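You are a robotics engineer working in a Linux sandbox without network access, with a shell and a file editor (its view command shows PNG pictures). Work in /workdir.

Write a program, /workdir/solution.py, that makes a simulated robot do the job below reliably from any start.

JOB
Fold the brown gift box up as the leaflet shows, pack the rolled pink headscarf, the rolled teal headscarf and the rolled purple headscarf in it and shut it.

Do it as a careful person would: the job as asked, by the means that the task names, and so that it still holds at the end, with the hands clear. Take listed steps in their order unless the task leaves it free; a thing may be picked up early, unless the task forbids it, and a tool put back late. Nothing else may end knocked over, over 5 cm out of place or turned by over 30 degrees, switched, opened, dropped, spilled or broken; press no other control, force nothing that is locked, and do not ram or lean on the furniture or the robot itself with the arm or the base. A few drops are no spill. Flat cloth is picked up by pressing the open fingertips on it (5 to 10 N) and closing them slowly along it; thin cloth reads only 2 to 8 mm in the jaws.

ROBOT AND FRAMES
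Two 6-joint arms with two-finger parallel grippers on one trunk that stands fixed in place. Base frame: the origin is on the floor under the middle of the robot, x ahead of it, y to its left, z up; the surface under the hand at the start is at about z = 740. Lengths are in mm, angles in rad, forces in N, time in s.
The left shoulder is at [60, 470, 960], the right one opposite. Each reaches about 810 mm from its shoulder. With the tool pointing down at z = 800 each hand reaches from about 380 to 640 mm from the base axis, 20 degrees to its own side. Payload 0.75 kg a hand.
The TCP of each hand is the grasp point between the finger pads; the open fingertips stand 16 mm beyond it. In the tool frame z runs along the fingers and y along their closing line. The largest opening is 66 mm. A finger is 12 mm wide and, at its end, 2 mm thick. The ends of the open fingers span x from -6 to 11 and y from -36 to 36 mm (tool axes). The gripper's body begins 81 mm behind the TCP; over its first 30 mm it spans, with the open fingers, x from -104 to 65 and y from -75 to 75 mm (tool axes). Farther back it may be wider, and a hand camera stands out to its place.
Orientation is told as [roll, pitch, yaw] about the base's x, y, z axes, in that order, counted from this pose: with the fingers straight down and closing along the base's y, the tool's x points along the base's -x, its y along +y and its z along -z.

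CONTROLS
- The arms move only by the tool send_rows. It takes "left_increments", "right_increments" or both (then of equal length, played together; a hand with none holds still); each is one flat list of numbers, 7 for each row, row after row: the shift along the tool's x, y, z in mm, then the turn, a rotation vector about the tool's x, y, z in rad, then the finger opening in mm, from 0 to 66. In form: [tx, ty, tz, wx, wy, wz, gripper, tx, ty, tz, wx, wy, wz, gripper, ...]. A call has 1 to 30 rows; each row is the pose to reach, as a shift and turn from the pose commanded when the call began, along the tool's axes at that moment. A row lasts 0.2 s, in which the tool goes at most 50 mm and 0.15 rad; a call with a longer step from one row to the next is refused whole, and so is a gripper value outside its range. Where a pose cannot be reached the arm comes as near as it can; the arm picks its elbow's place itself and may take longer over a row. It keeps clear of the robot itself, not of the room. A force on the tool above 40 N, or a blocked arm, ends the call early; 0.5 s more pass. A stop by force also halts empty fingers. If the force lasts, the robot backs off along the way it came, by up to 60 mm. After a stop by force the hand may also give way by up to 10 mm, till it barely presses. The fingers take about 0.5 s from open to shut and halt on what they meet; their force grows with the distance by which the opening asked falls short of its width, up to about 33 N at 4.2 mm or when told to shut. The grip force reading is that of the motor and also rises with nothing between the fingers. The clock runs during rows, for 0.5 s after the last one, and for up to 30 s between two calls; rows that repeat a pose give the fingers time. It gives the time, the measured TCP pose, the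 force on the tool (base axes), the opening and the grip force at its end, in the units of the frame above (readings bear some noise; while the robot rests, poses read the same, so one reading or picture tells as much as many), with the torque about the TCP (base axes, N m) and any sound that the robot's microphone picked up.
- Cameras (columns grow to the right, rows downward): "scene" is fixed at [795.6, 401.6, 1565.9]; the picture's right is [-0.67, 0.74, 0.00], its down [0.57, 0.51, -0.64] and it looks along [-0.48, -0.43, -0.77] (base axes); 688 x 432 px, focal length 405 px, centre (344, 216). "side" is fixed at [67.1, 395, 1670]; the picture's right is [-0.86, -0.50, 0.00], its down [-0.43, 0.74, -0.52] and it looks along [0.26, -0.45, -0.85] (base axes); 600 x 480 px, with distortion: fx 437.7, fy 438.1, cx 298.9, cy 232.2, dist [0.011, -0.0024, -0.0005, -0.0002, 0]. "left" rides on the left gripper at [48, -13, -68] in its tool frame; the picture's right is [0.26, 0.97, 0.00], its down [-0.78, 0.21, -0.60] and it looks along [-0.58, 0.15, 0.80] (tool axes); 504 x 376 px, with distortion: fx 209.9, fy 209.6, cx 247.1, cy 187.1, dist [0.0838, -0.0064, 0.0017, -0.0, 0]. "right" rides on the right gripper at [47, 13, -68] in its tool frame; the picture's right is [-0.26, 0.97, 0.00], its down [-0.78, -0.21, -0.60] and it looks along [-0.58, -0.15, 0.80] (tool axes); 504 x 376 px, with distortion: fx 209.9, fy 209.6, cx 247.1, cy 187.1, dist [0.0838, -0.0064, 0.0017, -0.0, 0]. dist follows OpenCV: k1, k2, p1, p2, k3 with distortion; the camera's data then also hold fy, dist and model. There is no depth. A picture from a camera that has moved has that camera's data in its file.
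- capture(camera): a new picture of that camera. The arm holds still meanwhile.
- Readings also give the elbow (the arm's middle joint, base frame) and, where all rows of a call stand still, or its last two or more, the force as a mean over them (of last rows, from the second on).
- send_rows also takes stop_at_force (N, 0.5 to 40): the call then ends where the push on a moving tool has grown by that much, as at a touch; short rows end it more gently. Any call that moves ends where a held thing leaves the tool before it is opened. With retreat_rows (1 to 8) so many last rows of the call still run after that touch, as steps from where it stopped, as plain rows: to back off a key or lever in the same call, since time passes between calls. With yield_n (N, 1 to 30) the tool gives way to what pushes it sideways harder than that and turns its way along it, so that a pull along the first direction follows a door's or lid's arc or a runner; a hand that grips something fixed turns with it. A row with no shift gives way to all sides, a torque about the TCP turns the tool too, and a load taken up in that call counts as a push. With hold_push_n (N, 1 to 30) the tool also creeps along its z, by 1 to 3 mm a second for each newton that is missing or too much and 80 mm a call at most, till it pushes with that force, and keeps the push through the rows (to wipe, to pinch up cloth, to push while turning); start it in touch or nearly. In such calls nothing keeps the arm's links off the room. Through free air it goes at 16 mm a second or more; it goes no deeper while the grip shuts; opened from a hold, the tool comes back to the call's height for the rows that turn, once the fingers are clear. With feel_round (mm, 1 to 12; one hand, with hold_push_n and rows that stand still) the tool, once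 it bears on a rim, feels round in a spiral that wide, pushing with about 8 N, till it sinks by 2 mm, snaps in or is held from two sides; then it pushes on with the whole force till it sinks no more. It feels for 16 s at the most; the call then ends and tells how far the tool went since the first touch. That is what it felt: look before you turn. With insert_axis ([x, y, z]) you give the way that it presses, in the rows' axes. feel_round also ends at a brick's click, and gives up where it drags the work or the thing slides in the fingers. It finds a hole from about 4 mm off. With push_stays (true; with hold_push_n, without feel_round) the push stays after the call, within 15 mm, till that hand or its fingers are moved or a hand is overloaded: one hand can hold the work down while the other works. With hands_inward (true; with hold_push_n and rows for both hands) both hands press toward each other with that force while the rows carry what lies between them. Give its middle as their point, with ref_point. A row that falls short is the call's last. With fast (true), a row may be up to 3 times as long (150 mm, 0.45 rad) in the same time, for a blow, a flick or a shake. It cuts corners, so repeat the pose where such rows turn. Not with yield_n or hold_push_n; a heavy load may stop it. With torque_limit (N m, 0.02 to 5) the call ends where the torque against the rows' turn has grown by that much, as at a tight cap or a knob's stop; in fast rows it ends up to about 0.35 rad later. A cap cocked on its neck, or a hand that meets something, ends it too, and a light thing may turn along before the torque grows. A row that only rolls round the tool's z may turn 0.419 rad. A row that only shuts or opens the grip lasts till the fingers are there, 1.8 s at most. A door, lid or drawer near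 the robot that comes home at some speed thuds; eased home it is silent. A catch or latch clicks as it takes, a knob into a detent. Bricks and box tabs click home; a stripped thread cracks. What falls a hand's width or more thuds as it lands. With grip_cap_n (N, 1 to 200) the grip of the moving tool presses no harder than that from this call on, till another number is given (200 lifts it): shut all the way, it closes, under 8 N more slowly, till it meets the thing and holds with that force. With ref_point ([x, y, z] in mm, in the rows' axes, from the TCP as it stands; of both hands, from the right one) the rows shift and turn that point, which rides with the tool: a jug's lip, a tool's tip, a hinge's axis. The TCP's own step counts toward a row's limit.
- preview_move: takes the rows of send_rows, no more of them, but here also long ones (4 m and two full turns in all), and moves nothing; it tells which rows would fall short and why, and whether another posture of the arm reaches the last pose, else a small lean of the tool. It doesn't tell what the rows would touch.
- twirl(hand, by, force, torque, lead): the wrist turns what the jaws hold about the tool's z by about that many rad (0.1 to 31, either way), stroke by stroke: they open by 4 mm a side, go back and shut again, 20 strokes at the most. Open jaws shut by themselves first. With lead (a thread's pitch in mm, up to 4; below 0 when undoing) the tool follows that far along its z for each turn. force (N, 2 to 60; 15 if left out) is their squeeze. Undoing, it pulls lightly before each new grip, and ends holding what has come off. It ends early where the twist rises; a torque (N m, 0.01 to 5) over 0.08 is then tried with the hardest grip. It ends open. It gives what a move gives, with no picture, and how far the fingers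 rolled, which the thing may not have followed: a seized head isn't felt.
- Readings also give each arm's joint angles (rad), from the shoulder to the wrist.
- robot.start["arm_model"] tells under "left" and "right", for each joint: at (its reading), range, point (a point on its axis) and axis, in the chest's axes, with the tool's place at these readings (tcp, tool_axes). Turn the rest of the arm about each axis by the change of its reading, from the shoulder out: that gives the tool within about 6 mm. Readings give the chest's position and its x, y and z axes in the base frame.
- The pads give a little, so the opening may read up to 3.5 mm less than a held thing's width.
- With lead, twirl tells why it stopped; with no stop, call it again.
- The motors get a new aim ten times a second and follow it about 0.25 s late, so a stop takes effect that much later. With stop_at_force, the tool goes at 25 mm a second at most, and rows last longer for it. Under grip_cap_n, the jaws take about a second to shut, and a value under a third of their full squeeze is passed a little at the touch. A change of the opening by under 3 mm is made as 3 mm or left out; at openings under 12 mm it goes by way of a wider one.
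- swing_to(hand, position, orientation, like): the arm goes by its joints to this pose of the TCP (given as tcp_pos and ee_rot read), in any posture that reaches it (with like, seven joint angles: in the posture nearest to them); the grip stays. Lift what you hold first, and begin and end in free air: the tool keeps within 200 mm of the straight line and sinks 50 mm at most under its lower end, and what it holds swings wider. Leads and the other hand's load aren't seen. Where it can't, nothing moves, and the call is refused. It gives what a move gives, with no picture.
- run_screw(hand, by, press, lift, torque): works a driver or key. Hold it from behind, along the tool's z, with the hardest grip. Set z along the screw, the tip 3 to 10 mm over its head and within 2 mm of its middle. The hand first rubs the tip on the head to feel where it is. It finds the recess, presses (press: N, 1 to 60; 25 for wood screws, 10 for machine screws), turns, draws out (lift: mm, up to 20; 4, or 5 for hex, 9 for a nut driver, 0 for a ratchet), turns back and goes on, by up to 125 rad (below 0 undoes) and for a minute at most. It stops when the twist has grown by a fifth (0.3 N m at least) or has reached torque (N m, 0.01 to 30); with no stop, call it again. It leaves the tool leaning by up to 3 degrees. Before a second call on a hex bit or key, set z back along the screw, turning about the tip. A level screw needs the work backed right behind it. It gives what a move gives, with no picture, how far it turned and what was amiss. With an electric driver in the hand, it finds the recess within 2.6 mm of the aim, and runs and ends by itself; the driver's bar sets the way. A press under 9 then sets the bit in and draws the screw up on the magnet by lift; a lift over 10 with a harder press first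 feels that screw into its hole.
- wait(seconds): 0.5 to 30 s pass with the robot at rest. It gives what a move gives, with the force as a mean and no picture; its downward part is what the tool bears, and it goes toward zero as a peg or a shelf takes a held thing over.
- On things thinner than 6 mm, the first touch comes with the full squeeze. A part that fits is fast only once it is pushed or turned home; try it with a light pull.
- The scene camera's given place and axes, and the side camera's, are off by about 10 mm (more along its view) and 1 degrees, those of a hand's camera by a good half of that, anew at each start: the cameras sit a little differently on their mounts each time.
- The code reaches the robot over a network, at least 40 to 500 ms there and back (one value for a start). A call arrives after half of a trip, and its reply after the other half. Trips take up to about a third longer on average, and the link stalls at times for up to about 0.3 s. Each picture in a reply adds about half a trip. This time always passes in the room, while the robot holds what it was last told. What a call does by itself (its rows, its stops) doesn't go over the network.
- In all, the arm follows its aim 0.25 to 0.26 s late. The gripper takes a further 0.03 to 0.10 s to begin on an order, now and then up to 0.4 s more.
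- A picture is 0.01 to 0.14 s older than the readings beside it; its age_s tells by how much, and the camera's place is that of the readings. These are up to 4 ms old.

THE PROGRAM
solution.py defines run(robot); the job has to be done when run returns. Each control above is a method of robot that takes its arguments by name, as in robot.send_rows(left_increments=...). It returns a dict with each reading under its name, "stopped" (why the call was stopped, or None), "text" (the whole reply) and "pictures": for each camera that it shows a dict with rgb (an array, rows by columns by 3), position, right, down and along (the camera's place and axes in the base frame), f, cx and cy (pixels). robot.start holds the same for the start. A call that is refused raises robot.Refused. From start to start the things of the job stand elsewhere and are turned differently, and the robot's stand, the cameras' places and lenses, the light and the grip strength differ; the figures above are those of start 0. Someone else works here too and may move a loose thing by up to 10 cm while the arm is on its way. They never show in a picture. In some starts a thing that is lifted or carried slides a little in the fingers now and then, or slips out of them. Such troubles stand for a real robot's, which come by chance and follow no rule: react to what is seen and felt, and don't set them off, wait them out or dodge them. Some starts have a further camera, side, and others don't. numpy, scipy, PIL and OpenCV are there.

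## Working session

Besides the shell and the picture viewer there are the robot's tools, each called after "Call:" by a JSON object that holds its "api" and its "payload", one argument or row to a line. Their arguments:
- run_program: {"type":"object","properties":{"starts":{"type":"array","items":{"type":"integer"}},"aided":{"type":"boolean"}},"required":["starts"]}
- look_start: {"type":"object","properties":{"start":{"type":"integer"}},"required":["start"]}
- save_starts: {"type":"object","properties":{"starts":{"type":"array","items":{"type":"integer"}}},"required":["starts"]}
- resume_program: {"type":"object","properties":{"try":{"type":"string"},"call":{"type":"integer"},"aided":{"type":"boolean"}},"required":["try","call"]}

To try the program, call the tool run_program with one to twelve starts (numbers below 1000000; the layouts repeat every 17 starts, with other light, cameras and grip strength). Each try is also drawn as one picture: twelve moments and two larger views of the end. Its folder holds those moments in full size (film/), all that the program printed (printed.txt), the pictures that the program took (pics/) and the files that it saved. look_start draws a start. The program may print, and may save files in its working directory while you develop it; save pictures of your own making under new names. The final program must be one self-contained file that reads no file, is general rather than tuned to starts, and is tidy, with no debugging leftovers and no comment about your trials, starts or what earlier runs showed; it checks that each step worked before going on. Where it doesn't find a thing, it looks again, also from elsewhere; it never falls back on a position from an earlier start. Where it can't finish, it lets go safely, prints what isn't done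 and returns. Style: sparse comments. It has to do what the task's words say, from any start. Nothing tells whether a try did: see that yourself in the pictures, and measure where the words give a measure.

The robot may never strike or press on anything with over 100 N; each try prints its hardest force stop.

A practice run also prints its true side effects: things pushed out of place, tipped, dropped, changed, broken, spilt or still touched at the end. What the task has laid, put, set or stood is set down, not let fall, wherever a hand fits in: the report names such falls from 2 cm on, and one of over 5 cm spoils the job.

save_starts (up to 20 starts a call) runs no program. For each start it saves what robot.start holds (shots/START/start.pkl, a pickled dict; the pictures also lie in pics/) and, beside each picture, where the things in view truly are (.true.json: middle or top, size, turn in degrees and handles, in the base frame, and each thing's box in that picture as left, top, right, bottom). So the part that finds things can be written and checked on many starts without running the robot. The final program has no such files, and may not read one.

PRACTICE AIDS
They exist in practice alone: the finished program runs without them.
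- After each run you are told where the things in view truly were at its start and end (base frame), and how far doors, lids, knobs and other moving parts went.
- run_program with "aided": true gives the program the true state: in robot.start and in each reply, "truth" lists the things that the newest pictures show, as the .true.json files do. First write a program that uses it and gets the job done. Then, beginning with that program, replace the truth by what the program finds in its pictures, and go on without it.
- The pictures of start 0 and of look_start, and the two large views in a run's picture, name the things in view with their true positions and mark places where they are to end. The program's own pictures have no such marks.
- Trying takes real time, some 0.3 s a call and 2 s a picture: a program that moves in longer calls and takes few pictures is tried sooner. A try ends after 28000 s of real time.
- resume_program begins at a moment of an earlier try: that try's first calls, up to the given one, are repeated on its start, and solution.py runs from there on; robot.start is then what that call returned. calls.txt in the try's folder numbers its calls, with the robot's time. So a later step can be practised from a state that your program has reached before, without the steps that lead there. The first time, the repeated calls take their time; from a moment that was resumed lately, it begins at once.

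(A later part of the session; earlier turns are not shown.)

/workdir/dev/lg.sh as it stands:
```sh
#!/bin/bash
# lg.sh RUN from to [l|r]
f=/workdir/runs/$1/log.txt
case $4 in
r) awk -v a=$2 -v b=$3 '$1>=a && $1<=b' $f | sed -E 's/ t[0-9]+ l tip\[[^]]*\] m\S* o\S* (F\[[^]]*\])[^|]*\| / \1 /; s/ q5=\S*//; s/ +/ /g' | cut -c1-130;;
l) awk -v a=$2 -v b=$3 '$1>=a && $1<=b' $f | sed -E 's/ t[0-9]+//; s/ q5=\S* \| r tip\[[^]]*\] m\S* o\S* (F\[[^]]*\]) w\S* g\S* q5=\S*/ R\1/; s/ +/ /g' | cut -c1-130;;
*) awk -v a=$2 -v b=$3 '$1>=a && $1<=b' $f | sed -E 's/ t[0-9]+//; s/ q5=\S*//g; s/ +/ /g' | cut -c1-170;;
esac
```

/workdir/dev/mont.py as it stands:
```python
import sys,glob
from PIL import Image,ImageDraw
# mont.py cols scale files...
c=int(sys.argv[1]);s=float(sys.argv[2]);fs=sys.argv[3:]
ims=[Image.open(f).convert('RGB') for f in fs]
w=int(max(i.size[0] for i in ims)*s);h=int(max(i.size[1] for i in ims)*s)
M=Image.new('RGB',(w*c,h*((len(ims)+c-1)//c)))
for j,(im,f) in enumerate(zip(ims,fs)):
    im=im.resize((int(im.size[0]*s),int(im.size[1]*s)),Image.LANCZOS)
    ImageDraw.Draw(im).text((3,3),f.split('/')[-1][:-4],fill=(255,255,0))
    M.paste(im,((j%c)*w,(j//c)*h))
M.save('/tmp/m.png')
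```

View /workdir/runs/068_start82/film.png

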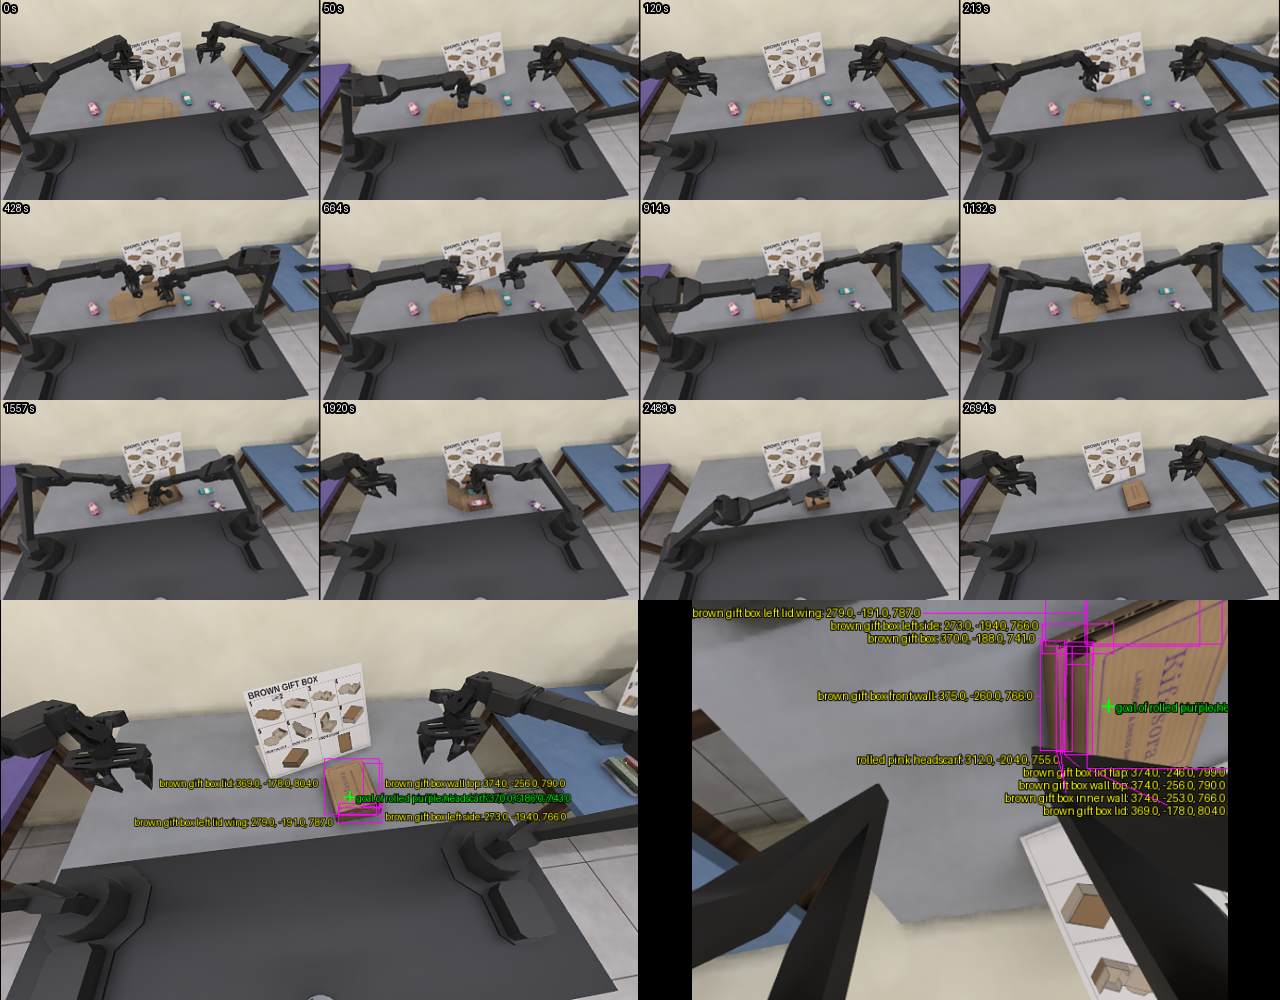

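```bash
cd /workdir; ls runs/068_start82/pics | grep png | tail -75 | tr '\n' ' '; cat dev/pic.py; grep -h "lowered\|over w\| pressed" runs/055_*/dbg.txt runs/060_*/dbg.txt | cut -c1-200
```

```text
280_right.png 301_left.png 305_right.png 310_left.png 313_left.png 335_left.png 340_right.png 344_left.png 347_right.png 369_left.png 375_right.png 379_left.png 383_right.png 386_right.png 402_right.png 406_right.png 426_left.png 430_right.png 434_left.png 437_left.png 461_left.png 465_right.png 470_left.png 474_right.png 499_left.png 504_right.png 508_left.png 512_right.png 533_left.png 537_right.png 541_left.png 545_left.png 557_right.png 560_right.png 580_left.png 584_right.png 587_left.png 590_left.png 603_right.png 606_right.png 714_left.png 718_right.png 722_left.png 727_right.png 740_left.png 743_left.png 764_left.png 768_right.png 771_left.png 774_right.png 800_left.png 804_right.png 808_left.png 811_left.png 824_right.png 827_right.png 850_left.png 854_right.png 858_left.png 862_right.png 878_left.png 881_left.png 899_left.png 903_right.png 907_left.png 910_right.png 932_left.png 936_right.png 940_left.png 944_right.png 967_left.png 971_left.png 987_left.png 992_right.png 996_left.png import sys,glob,os,subprocess
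# pic.py run cols scale call...
r=sys.argv[1]; calls=[int(l.split()[0].split(":")[0]) for l in open(f'runs/{r}/calls.txt') if 'capture' in l]
pics=[p for p in sorted(glob.glob(f'runs/{r}/pics/*.png'),key=lambda p:int(os.path.basename(p).split('_')[0])) if not os.path.basename(p).startswith('000')]
m=dict(zip(calls[::-1],pics[::-1]))
subprocess.run(['python3','dev/mont.py',sys.argv[2],sys.argv[3]]+[m[int(c)] for c in sys.argv[4:]])
  1038 over w51.8/52 g0 F[-5.4  9.8  8.3] d[0.5 0.8] H[ 1.9 -2.4 20.8] [396.0, -68.0] -1.0  {'top': 83.7, 'inner': 95.4, 'back': 90.5, 'lid': 59.8, 'back ear+': 90.1, 'back ear-': 90.1}
  1061 lowered L[ 0.5  2.5 11. ] m2.3 w0.0/0 g19 F[-0.2 -5.6 -1.2] d[-0.8  0. ] H[ 0.5  2.5 11. ] [396.0, -73.0] -1.0  {'flap': 100.2, 'back': 86.4, 'lid': 82.7}
  1075 pressed m4.7 w63.7/63 g0 F[-1.6  3.3  4.6] [395.0, -70.0] -1.0  {}
  1130 over w52.5/52 g0 F[-2.3  4.9  3.8] d[-0.7  0.4] H[ 0.7  1.5 21.8] [389.0, -71.0] -2.0  {'back': 90.5, 'lid': 61.4, 'back ear+': 90.0, 'back ear-': 90.0}
  1151 lowered L[0.8 0.4 9.2] m6.2 w0.0/0 g20 F[ 0.  -3.1 -3.3] d[-0.6  1.9] H[0.8 0.4 9.2] [389.0, -70.0] -1.0  {'back': 87.4, 'flap': 87.0, 'lid': 92.5}
  1165 pressed m3.1 w63.6/63 g0 F[-1.4  1.4  2.4] [388.0, -70.0] -2.0  {}
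  1346 over w53.0/52 g0 F[0.2 3.2 4.1] d[-0.3 -1. ] H[ 1.  -2.9 18.5] [387.0, -64.0] -1.0  {'lid': 61.9, 'back': 90.5, 'back ear+': 90.0, 'front ear+': 89.6, 'back ear-': 90.0}
  1370 lowered L[ 1.3 -0.9  7.7] m14.2 w0.0/0 g18 F[-1.4 -1.2 -0.9] d[-0.3  3.2] H[ 1.3 -0.9  7.7] [378.0, -66.0] -2.0  {'back': 87.6, 'flap': 84.4, 'lid': 95.3}
  1384 pressed m5.3 w63.6/63 g0 F[-0.3 -0.7  1. ] [378.0, -66.0] -2.0  {}
  1118 over w52.5/52 g2 F[-3.   5.5  4.5] d[ 0.6 -0.2] H[ 0.6  2.3 20.5] [394.0, -71.0] -1.0  {'lid': 61.0, 'back': 90.5, 'back ear+': 90.0, 'back ear-': 90.0}
  1139 lowered L[-0.6  4.4  9.1] m1.6 w0.0/0 g26 F[-2.2 -6.7  0.5] d[0.9 1.6] H[-0.6  4.4  9.1] [392.0, -77.0] -1.0  {'flap': 100.0, 'back': 86.5, 'lid': 82.8}
  1154 pressed m3.2 w62.6/63 g3 F[ 0.2 -0.4  7.2] [392.0, -76.0] -1.0  {'lid': 93.5, 'flap': 86.2}
  1509 over w52.9/52 g0 F[-2.3  2.5  3. ] d[1.8 1. ] H[-1.9 -2.3 16.2] [378.0, -80.0] -7.0  {'front': 90.5, 'back': 90.5, 'lid': 61.1, 'front ear-': 90.8, 'front ear+': 90.8, 'back ear+': 90.0, 'back 
  1529 lowered L[-1.1  3.2  7.4] m1.9 w0.0/0 g26 F[-1.6 -5.2 -0.2] d[ 0.6 -0.3] H[-1.1  3.2  7.4] [380.0, -82.0] -7.0  {'flap': 100.4, 'back': 86.5, 'lid': 83.3}
  1544 pressed m2.4 w62.8/63 g1 F[0.5 0.5 5.4] [380.0, -82.0] -7.0  {'lid': 92.6, 'flap': 87.1}
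  1339 over w52.1/52 g1 F[-2.5  3.6  3.6] d[-0.4  0.1] H[ 2.6  4.1 15.4] [343.0, -100.0] -8.0  {'lid': 59.9, 'back': 90.5, 'back ear+': 90.0, 'back ear-': 90.0}
  1363 lowered L[ 1.3  0.1 11. ] m13.1 w0.0/0 g26 F[-0.7 -1.2  0.4] d[-1.4  3.3] H[ 1.3  0.1 11. ] [342.0, -98.0] -8.0  {'back': 87.8, 'flap': 84.7, 'lid': 95.1}
  1377 pressed m4.5 w61.8/63 g0 F[-0.2  1.3  1.4] [342.0, -100.0] -8.0  {}
  1118 over w52.0/52 g0 F[-4.3  7.2  6.1] d[ 0.2 -0.2] H[ 4.3  1.3 15.9] [394.0, -63.0] -1.0  {'back': 90.5, 'lid': 60.7, 'back ear+': 90.1, 'back ear-': 90.1}
  1138 lowered L[-1.2  4.8  9.5] m1.5 w0.0/0 g25 F[ 1.4 -3.9  0.5] d[ 0.3 -0.8] H[-1.2  4.8  9.5] [395.0, -69.0] -1.0  {'flap': 101.1, 'back': 86.3, 'lid': 81.9}
  1153 pressed m3.6 w61.6/63 g2 F[-1.2  2.1  5.2] [395.0, -69.0] -1.0  {'lid': 93.4, 'flap': 86.3}
  1150 over w52.2/52 g0 F[-3.7  7.7  6.6] d[0.2 0.9] H[ 0.1 -4.5 18.9] [395.0, -59.0] -1.0  {'front': 90.5, 'back': 90.5, 'lid': 60.7, 'back ear+': 90.1, 'back ear-': 90.1}
  1172 lowered L[-2.   3.1 14. ] m2.6 w0.0/0 g17 F[ 0.2 -6.4 -2.3] d[0.9 0.6] H[-2.   3.1 14. ] [395.0, -65.0] -1.0  {'flap': 101.4, 'back': 86.3, 'lid': 82.2}
  1186 pressed m4.8 w62.4/63 g0 F[-2.3  3.3  4. ] [394.0, -62.0] -1.0  {}
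  1095 over w52.0/52 g0 F[-6.4  8.4  6.9] d[ 0.1 -0.5] H[-0.1 -3.2 17.4] [390.0, -77.0] -6.0  {'back': 90.6, 'lid': 59.9, 'back ear+': 90.1, 'back ear-': 90.1}
  1120 lowered L[-0.1  4.6 16.7] m4.6 w0.0/0 g25 F[ 0.4 -3.8 -0.2] d[1.7 0.9] H[-0.1  4.6 16.7] [394.0, -84.0] -4.0  {'flap': 101.4, 'back': 86.2, 'lid': 81.7}
  1134 pressed m2.9 w61.8/63 g0 F[-2.4  3.   2.8] [391.0, -80.0] -3.0  {}
  1345 over w51.8/52 g0 F[-7.3 13.2  9.8] d[-0. -0.] H[ 2.1 -4.9 19.8] [388.0, -71.0] -1.0  {'back': 90.6, 'lid': 60.5, 'back ear+': 90.5, 'back ear-': 90.1}
  1367 lowered L[0.7 0.3 7.1] m5.7 w0.0/0 g26 F[ 1.1 -2.1 -1.6] d[-0.2  3.3] H[0.7 0.3 7.1] [388.0, -75.0] -2.0  {'flap': 90.9, 'back': 86.8, 'lid': 87.0, 'back ear+': 89.3}
  1383 pressed m5.9 w62.0/63 g1 F[-2.3  2.2  4.6] [388.0, -75.0] -2.0  {'back': 88.0, 'lid': 92.6, 'back ear-': 90.4, 'back ear+': 90.4, 'flap': 87.2}
  1245 over w52.5/52 g0 F[-4.3  8.5  6.7] d[-0.2 -0.1] H[-0.7 -3.3 21.1] [395.0, -65.0] -2.0  {'back': 90.6, 'lid': 61.1, 'back ear+': 90.1, 'back ear-': 90.1}
  1269 lowered L[-0.6  7.2 15. ] m3.9 w0.0/0 g22 F[ 0.9 -4.5 -6.3] d[ 1.8 -1.1] H[-0.6  7.2 15. ] [394.0, -71.0] -1.0  {'flap': 98.1, 'back': 86.8, 'lid': 86.9}
  1283 pressed m5.6 w61.8/63 g0 F[-2.2  0.9  2.1] [393.0, -68.0] -1.0  {}
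  982 over w51.9/52 g0 F[-6.2  9.8  7.8] d[-1.1  0.4] H[ 3.9 -2.4 17.5] [392.0, -71.0] -3.0  {'back': 90.6, 'lid': 59.6, 'back ear+': 90.1, 'back ear-': 90.1}
  1008 lowered L[-7.1 10.  22.4] m7.7 w0.0/0 g25 F[-1.  -4.8 -0.7] d[-1.2 -1.3] H[-7.1 10.  22.4] [390.0, -76.0] -3.0  {'lid': 72.1}
  1023 pressed m16.8 w63.8/63 g5 F[-4.9  8.1 31.5] [393.0, -81.0] -3.0  {}
  1053 over w52.6/52 g0 F[ 2.1 -0.2  1.2] d[-0.6 -6.3] H[-0.6 -3.2 12.4] [392.0, -106.0] -2.0  {'back': 90.5, 'lid': 63.9, 'back ear+': 90.0, 'back ear-': 90.0}
  1076 lowered L[ 1.6  0.8 12.9] m14.9 w0.0/0 g26 F[-0.6 -0.2 -1. ] d[-0.4  2.1] H[ 1.6  0.8 12.9] [388.0, -109.0] -1.0  {'top': 81.7, 'back': 87.6, 'flap': 83.3, 'lid': 95.3}
  1091 pressed m12.6 w62.0/63 g0 F[ 0.  -0.3  1.9] [389.0, -118.0] -1.0  {}
```

```bash
cd /workdir; ls runs/068_start82/pics | grep png | sort -n | awk -F_ '$1>1090' | tr '\n' ' '; cat dev/mont.py; awk '$1>1150 && $1<1290' runs/068_start82/calls.txt | awk '{printf "%s%s ", $1, substr($4,1,2)}'
```

```text
1091_right.png 1108_right.png 1111_right.png 1116_left.png 1120_right.png 1124_left.png 1127_right.png 1145_right.png 1148_right.png 1156_left.png 1160_right.png 1165_left.png 1168_right.png 1186_right.png 1189_right.png 1207_left.png 1210_right.png 1213_left.png 1217_right.png 1235_right.png 1238_right.png 1253_right.png 1256_right.png 1270_left.png 1274_right.png 1278_left.png 1281_right.png 1297_right.png 1300_right.png 1307_left.png 1310_right.png 1313_left.png 1317_right.png 1333_right.png 1336_right.png 1343_left.png 1346_right.png 1349_left.png 1353_right.png 1369_right.png 1372_right.png 1379_left.png 1382_right.png 1385_left.png 1389_right.png 1406_right.png 1409_right.png 1416_left.png 1419_right.png 1422_left.png 1426_right.png 1441_right.png 1444_right.png 1451_left.png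 1454_right.png 1457_left.png import sys,glob
from PIL import Image,ImageDraw
# mont.py cols scale files...
c=int(sys.argv[1]);s=float(sys.argv[2]);fs=sys.argv[3:]
ims=[Image.open(f).convert('RGB') for f in fs]
w=int(max(i.size[0] for i in ims)*s);h=int(max(i.size[1] for i in ims)*s)
M=Image.new('RGB',(w*c,h*((len(ims)+c-1)//c)))
for j,(im,f) in enumerate(zip(ims,fs)):
    im=im.resize((int(im.size[0]*s),int(im.size[1]*s)),Image.LANCZOS)
    ImageDraw.Draw(im).text((3,3),f.split('/')[-1][:-4],fill=(255,255,0))
    M.paste(im,((j%c)*w,(j//c)*h))
M.save('/tmp/m.png')
1151se 1152se 1153se 1154se 1155se 1156se 1157se 1158se 1159se 1160se 1161se 1162se 1163se 1164se 1165se 1166ca 1167se 1168se 1169ca 1170se 1171se 1172se 1173se 1174se 1175se 1176se 1177se 1178se 1179se 1180se 1181se 1182se 1183se 1184ca 1185se 1186se 1187ca 1188se 1189se 1190se 1191se 1192se 1193se 1194se 1195se 1196se 1197se 1198se 1199se 1200se 1201ca 1202se 1203se 1204se 1205ca 1206se 1207se 1208se 1209ca 1210se 1211se 1212ca 1213se 1214se 1215se 1216se 1217se 1218se 1219se 1220se 1221se 1222se 1223se 1224se 1225se 1226se 1227ca 1228se 1229se 1230ca 1231sw 1232sw 1233se 1234se 1235se 1236se 1237ca 1238se 1239se 1240ca 1241se 1242se 1243ca 1244se 1245se 1246se 1247ca 1248se 1249se 1250se 1251se 1252se 1253se 1254se 1255se 1256se 1257se 1258se 1259se 1260se 1261se 1262se 1263ca 1264se 1265se 1266ca 1267sw 1268sw 1269se 1270se 1271se 1272se 1273ca 1274se 1275se 1276ca 1277se 1278se 1279ca 1280se 1281se 1282ca 1283se 1284se 1285se 1286se 1287se 1288se 1289se 
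```

```bash
cd /workdir/runs/068_start82/pics; python3 ../../../dev/mont.py 4 0.75 1108_right.png 1111_right.png 1116_left.png 1120_right.png 1124_left.png 1127_right.png 1145_right.png 1148_right.png 1156_left.png 1160_right.png 1165_left.png 1168_right.png 1186_right.png 1189_right.png 1207_left.png 1210_right.png
```

```text
(no output)
```

View /tmp/m.png

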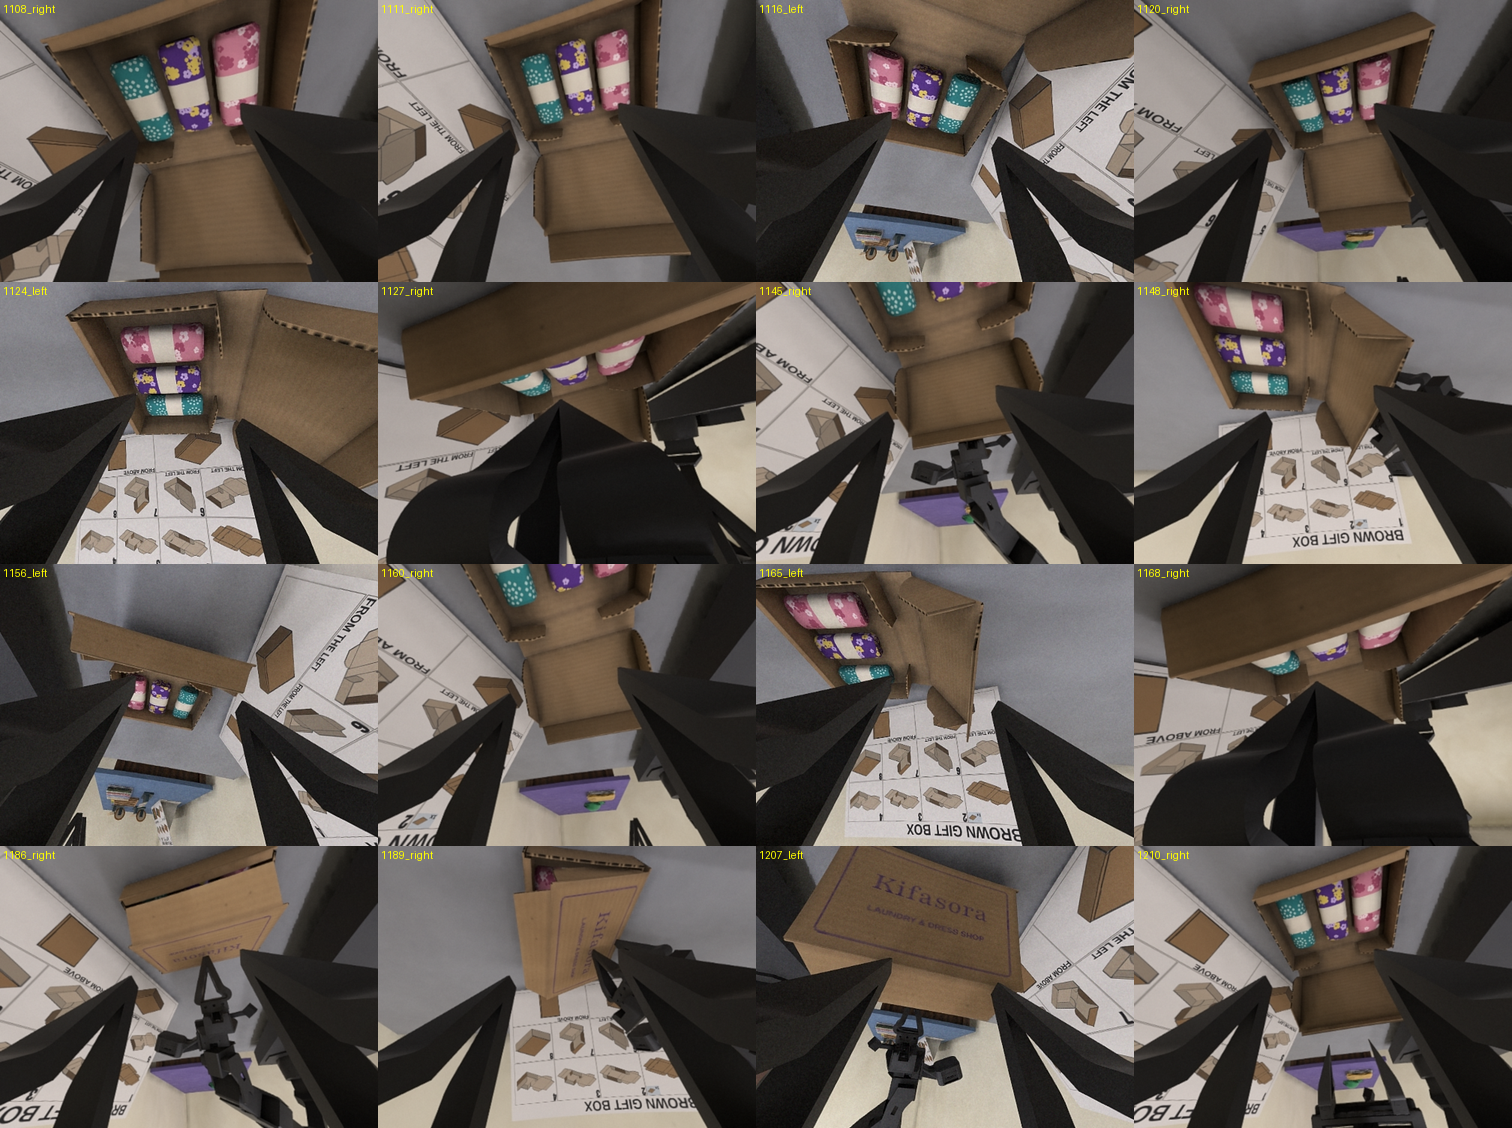

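```bash
cd /workdir; dev/lg.sh 060_start52 972 1024 l; echo; dev/lg.sh 055_start28 1077 1090 l; echo;  dev/lg.sh 060_start50 1334 1368 l
```

```text
973 l tip[408. 195. 826.6] m258.0 o7 F[0.8 0.8 1.2] w5.3 g0 RF[ 3.3 2.6 18.7] 
974 l tip[401.9 144.6 826.4] m48.9 o4 F[-2.5 1.6 0.6] w5.3 g0 RF[ 2. 1.2 18.5] 
975 l tip[400.3 118.5 862.5] m46.5 o9 F[-0.8 0.5 -1.3] w5.3 g0 RF[ 4.3 -0.5 19.9] 
976 l tip[398. 67.8 888.9] m57.8 o5 F[-2.6 3. 0.4] w5.1 g0 RF[ 2.1 2.2 17. ] 
977 l tip[396.5 11.3 897. ] m56.3 o6 F[-2.9 4.1 -1.1] w5.1 g0 RF[ 4.9 0. 17.3] 
978 l tip[394.5 -14.1 888.1] m26.7 o6 F[-2.9 3.9 0.6] w5.1 g0 RF[ 4.1 -1.9 17.5] 
979 l tip[395.8 -8.5 830.4] m60.3 o10 F[-1.7 3.3 3.9] w66.0 g0 RF[ 3.3 -1.4 17.8] 
980 l tip[396.4 -12.3 807.7] m24.3 o10 F[-2. 3.8 4.1] w66.0 g1 RF[ 3.7 -0.5 16.9] 
981 l tip[395.7 -19.9 798.9] m11.0 o11 F[-6.2 9.8 7.8] w51.9 g0 RF[ 3.9 -2.4 17.5] 
983 l tip[396.6 -20.8 800.1] m4.5 o12 F[-3.3 6.7 6.1] w52.1 g0 RF[-0.8 -3. 0. ] 
984 l tip[397.2 -21.1 800. ] m4.7 o12 F[-2.1 7.8 7.1] w52.1 g0 RF[ 2.3 -1.5 -3. ] 
985 l tip[397. -21.9 799. ] m3.9 o11 F[-1.4 3.9 3.8] w52.4 g0 RF[ 2.6 0.9 -2.5] 
986 l tip[396.3 -22.8 798.5] m3.1 o10 F[-0.4 3.3 3.3] w52.4 g0 RF[-3.5 -2.1 -0.8] 
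987 l tip[396.3 -22.8 798.5] m3.1 o10 F[-0.4 3.7 2.9] w52.4 g0 RF[-2.3 -2.1 -0.1] 
989 l tip[396.7 -23.3 799.1] m3.9 o10 F[-2.3 3. 2.8] w52.4 g0 RF[2.7 2.9 0.4] 
990 l tip[396.5 -23.1 798. ] m3.3 o10 F[-0.4 2.6 2.2] w52.4 g0 RF[-1.4 -1.6 0. ] 
992 l tip[396.5 -23.1 798. ] m3.3 o10 F[0.3 2.3 2.5] w52.4 g0 RF[0.5 0.5 1.4] 
993 l tip[396.5 -23.1 798. ] m3.3 o10 F[-1.2 2. 2.8] w52.4 g0 RF[-0.1 0.1 -0.2] 
994 l tip[396.5 -23.1 798. ] m3.3 o10 F[0.4 1.4 1.8] w52.4 g0 RF[-1.1 0.1 -0.3] 
995 l tip[396.5 -23.1 798. ] m3.3 o10 F[0.7 1.7 2.4] w52.4 g0 RF[ 0.4 -0.7 -1. ] 
996 l tip[396.5 -23.1 798. ] m3.3 o10 F[-0.5 2.2 2.3] w52.4 g0 RF[-1.4 0. -0.1] 
997 l tip[395.5 -25.2 798.2] m3.8 o13 F[1.4 1.3 3. ] w52.4 g0 RF[-2.6 -3.7 0.2] 
998 l tip[394. -27.1 798.8] m5.2 o18 F[2.1 2. 2.5] w52.1 g0 RF[-3. -3.9 0.9] 
999 l tip[392.8 -28.8 799. ] m6.9 o18 F[2.5 1. 2.8] w52.1 g0 RF[-2.8 -4.6 1.8] 
1000 l tip[392.4 -28.3 798.3] m6.3 o18 F[1.1 2.8 3.5] w52.1 g0 RF[-0.5 -4. 1.5] 
1002 l tip[391.2 -28.6 797.9] m6.8 o10 F[-3.4 4.9 4.7] w52.6 g1 RF[-1.6 -3.5 0.3] 
1003 l tip[391.6 -28.7 796.4] m6.4 o16 F[-3.5 6.6 9.6] w55.4 g0 RF[-0.1 -4.5 -1.8] 
1004 l tip[390.8 -29.8 791.6] m7.0 o21 F[-2.8 3.7 10.3] w56.1 g2 RF[-1.4 -3.6 -3.1] 
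1005 l tip[391.4 -29. 789. ] m5.8 o27 F[-3.7 7.9 16.2] w59.8 g2 RF[-0.8 -3.9 0. ] 
1006 l tip[391.3 -29.2 789.1] m7.2 o33 F[-3.6 8.9 19.1] w59.6 g2 RF[-1.1 -4.7 -0.3] 
1007 l tip[391.1 -29.7 789.3] m7.7 o38 F[-7.1 10. 22.4] w60.1 g3 RF[-1. -4.8 -0.7] 
1009 l tip[391.1 -29.3 788.6] m7.0 o38 F[-4.8 9.1 20.1] w60.1 g3 RF[ 2.4 1.3 -2.2] 
1010 l tip[391.8 -29.7 789.2] m7.5 o19 F[-4.4 6.7 11.5] w59.6 g2 RF[ 1.7 1.3 -1.5] 
1011 l tip[391.5 -30.4 789.1] m8.1 o19 F[-2.8 5.1 12.2] w59.4 g1 RF[ 2.7 1.1 -1.7] 
1012 l tip[391.5 -30.4 789.1] m8.1 o19 F[-3.3 4.7 11.6] w59.4 g2 RF[ 0.6 0.3 -2.6] 
1013 l tip[391.9 -30.5 789.2] m8.1 o19 F[-3.1 4.4 12.4] w59.4 g1 RF[-2.8 -2.4 -1.2] 
1015 l tip[392.4 -31. 789.9] m8.8 o20 F[-3.4 4.3 10.3] w59.6 g2 RF[2.7 3.5 0. ] 
1016 l tip[392.4 -31. 789.9] m8.8 o20 F[-3.3 3.6 10.5] w59.6 g1 RF[-0.1 -0.8 0.8] 
1018 l tip[393.5 -32.3 789.7] m9.8 o16 F[-0.4 2.9 7.9] w59.4 g0 RF[-0.3 0.1 1.5] 
1019 l tip[393.6 -33. 788. ] m11.4 o29 F[-2.3 3.8 16.2] w62.9 g2 RF[ 0. -0.2 0.6] 
1020 l tip[393.5 -33.1 788.1] m14.3 o47 F[-2.4 6.2 21.7] w63.4 g4 RF[-0.4 0.2 1.5] 
1021 l tip[393.6 -33.1 787.1] m16.8 o66 F[-4.9 8.1 31.5] w63.8 g5 RF[-1. 0.1 0.4] 
1024 l tip[393.5 -33.1 788.1] m1.0 o2 F[-1.7 3.4 3.2] w62.5 g0 RF[-0.8 -0.6 1.2] 

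1078 l tip[401.4 203.4 826.8] m260.5 o3 F[ 0.6 -0.7 1. ] w7.0 g0 RF[ 4. 2.2 20.2] 
1079 l tip[397. 153.3 825.4] m47.5 o10 F[-2.6 1.5 1.3] w7.0 g0 RF[ 2.9 2.4 20. ] 
1080 l tip[397.4 125. 860.8] m45.9 o21 F[ 0.2 1.7 -0.5] w6.7 g0 RF[ 5.4 1.9 20. ] 
1081 l tip[396.6 74.5 890. ] m58.0 o12 F[-2.1 2.9 0. ] w6.7 g0 RF[ 3.7 0.8 17.5] 
1082 l tip[393.8 17.2 897.2] m56.8 o13 F[-2.4 3.5 1. ] w6.7 g0 RF[ 5.2 0.9 19.1] 
1083 l tip[395.2 -7.3 887.3] m26.6 o14 F[-2.9 4.7 -0.4] w6.7 g0 RF[ 5.5 0.3 18.6] 
1084 l tip[396.1 -3.8 832. ] m58.4 o7 F[0.4 0.5 2.7] w65.8 g0 RF[ 5.5 0.6 19.8] 
1085 l tip[396.3 -5.5 807. ] m24.9 o9 F[-1.8 2.9 3.9] w66.1 g1 RF[ 2.8 0.7 18.8] 
1086 l tip[396.2 -12.9 799.3] m10.1 o12 F[-5.9 12.9 10.1] w52.2 g0 RF[ 4.1 -0.5 17.8] 
1087 l tip[395.5 -12.4 799. ] m0.9 o1 F[-1.9 4.5 7.2] w53.1 g1 RF[ 4.2 0.2 17.8] 
1088 l tip[395.4 -12.7 799.1] m0.9 o1 F[-2.7 3.8 8.2] w53.1 g0 RF[-1.1 -3. 7.6] 
1089 l tip[395.1 -12. 799.7] m1.6 o15 F[-1.7 1.4 2. ] w52.8 g0 RF[-1.6 -2. 7.2] 
1090 l tip[396.6 7.3 859.2] m63.7 o21 F[ 2.9 -2.7 -1. ] w52.8 g0 RF[-1.4 -2. 7.7] 

1334 l tip[304.7 -40.3 888.8] m3.6 o20 F[-0.3 0.2 0.2] w66.0 g0 RF[-0.6 -3. 22.7] 
1336 l tip[400.6 194.3 823.7] m273.2 o3 F[0.7 0.3 0.4] w6.2 g0 RF[-0.5 -1.8 22. ] 
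1337 l tip[397.8 143.6 822.9] m47.6 o8 F[-1.7 1.5 1.9] w6.2 g0 RF[-1.9 -2.2 23.2] 
1338 l tip[396.3 118. 859.8] m44.8 o19 F[ 1.5 0.7 -2.1] w6.2 g0 RF[ 0. -1.9 22.6] 
1339 l tip[393.9 65.4 890.7] m59.5 o10 F[-2. 1.9 0.5] w6.2 g0 RF[-1.7 -0.9 20.9] 
1340 l tip[390.6 6.7 895.4] m58.3 o12 F[-2.3 2.9 0.5] w6.2 g0 RF[ 1.8 -1. 20.9] 
1341 l tip[391. -18. 887.1] m27.9 o13 F[-2. 3.9 0.6] w6.2 g0 RF[ 2.6 -0.7 20.4] 
1342 l tip[394.9 -11.7 832.1] m58.5 o9 F[0. 0.9 2.2] w66.0 g0 RF[ 1.7 -2.9 21.3] 
1343 l tip[391.1 -15.5 805.1] m26.8 o9 F[-2. 3.7 3.4] w66.0 g0 RF[-0.5 -0.7 20.6] 
1344 l tip[390.9 -23.3 798.8] m10.9 o12 F[-7.3 13.2 9.8] w51.8 g0 RF[ 2.1 -4.9 19.8] 
1346 l tip[391.6 -25.2 798.9] m1.8 o11 F[-3.5 7. 7.3] w52.2 g0 RF[-0.3 -2.6 -1.5] 
1347 l tip[392. -25.6 798.4] m1.6 o11 F[-2.6 6.5 7.5] w52.2 g0 RF[ 1.4 -1. -3.3] 
1348 l tip[392.8 -26.5 797.6] m2.0 o11 F[-0.2 2.4 3.7] w52.4 g0 RF[ 2. 1.3 -2.3] 
1349 l tip[393.1 -26.7 797.1] m2.3 o11 F[-0.3 2.6 3.3] w52.4 g1 RF[-1.9 -1.5 -1. ] 
1350 l tip[393.1 -26.7 797.1] m2.3 o11 F[-1.2 2.8 2.7] w52.4 g0 RF[-0.2 -0.4 -0.9] 
1352 l tip[392.1 -27.4 797.1] m1.8 o10 F[0.6 2.4 3.2] w52.4 g0 RF[1.6 2.2 0.4] 
1353 l tip[392.1 -27.4 797.1] m1.8 o10 F[0.4 2. 2.5] w52.4 g1 RF[-0.1 0.2 -0.9] 
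1355 l tip[392.1 -27.4 796.3] m2.2 o11 F[0.5 2.4 3. ] w52.4 g0 RF[0.2 0.9 1.1] 
1356 l tip[392.1 -27.4 796.3] m2.2 o11 F[0. 0.9 2.4] w52.4 g0 RF[ 2.4 1.7 -1.9] 
1357 l tip[393.1 -27.3 796.9] m2.6 o8 F[-0.6 1.1 3.2] w52.2 g0 RF[-3. -3.8 1.1] 
1358 l tip[391.9 -28.7 795.9] m3.2 o22 F[1. 4.1 3.1] w52.2 g0 RF[-2.9 -5.5 0.5] 
1359 l tip[389.4 -30.3 795.9] m4.7 o22 F[1.4 3.7 2.4] w52.2 g0 RF[-3.5 -4.8 0.7] 
1360 l tip[389.1 -30.8 796.3] m5.2 o21 F[2. 4.8 5.5] w52.2 g0 RF[-0.7 -4.7 -1.7] 
1361 l tip[388.4 -31.4 796.7] m6.0 o15 F[-0.9 2.7 5. ] w52.2 g0 RF[ 1.7 -3.4 -1.3] 
1363 l tip[388.7 -31.3 796.9] m5.8 o6 F[-1.9 4.3 8.5] w52.4 g0 RF[ 2.1 -4.1 -2.5] 
1364 l tip[389. -31.3 796.9] m5.2 o5 F[-2.9 5.2 8.7] w55.8 g1 RF[ 0.1 -5. -2.2] 
1365 l tip[388.6 -32.8 792.9] m6.1 o9 F[-1.2 2.4 12.3] w56.0 g2 RF[-1.1 -4.6 -2.1] 
1366 l tip[388.2 -28.1 779.9] m8.3 o7 F[0.7 0.3 7.1] w59.2 g1 RF[ 1.1 -2.1 -1.6] 
1368 l tip[388.4 -27.9 778.3] m7.2 o7 F[ 1.6 -1.5 5.1] w59.4 g1 RF[ 2.4 1.5 -1. ] 
```

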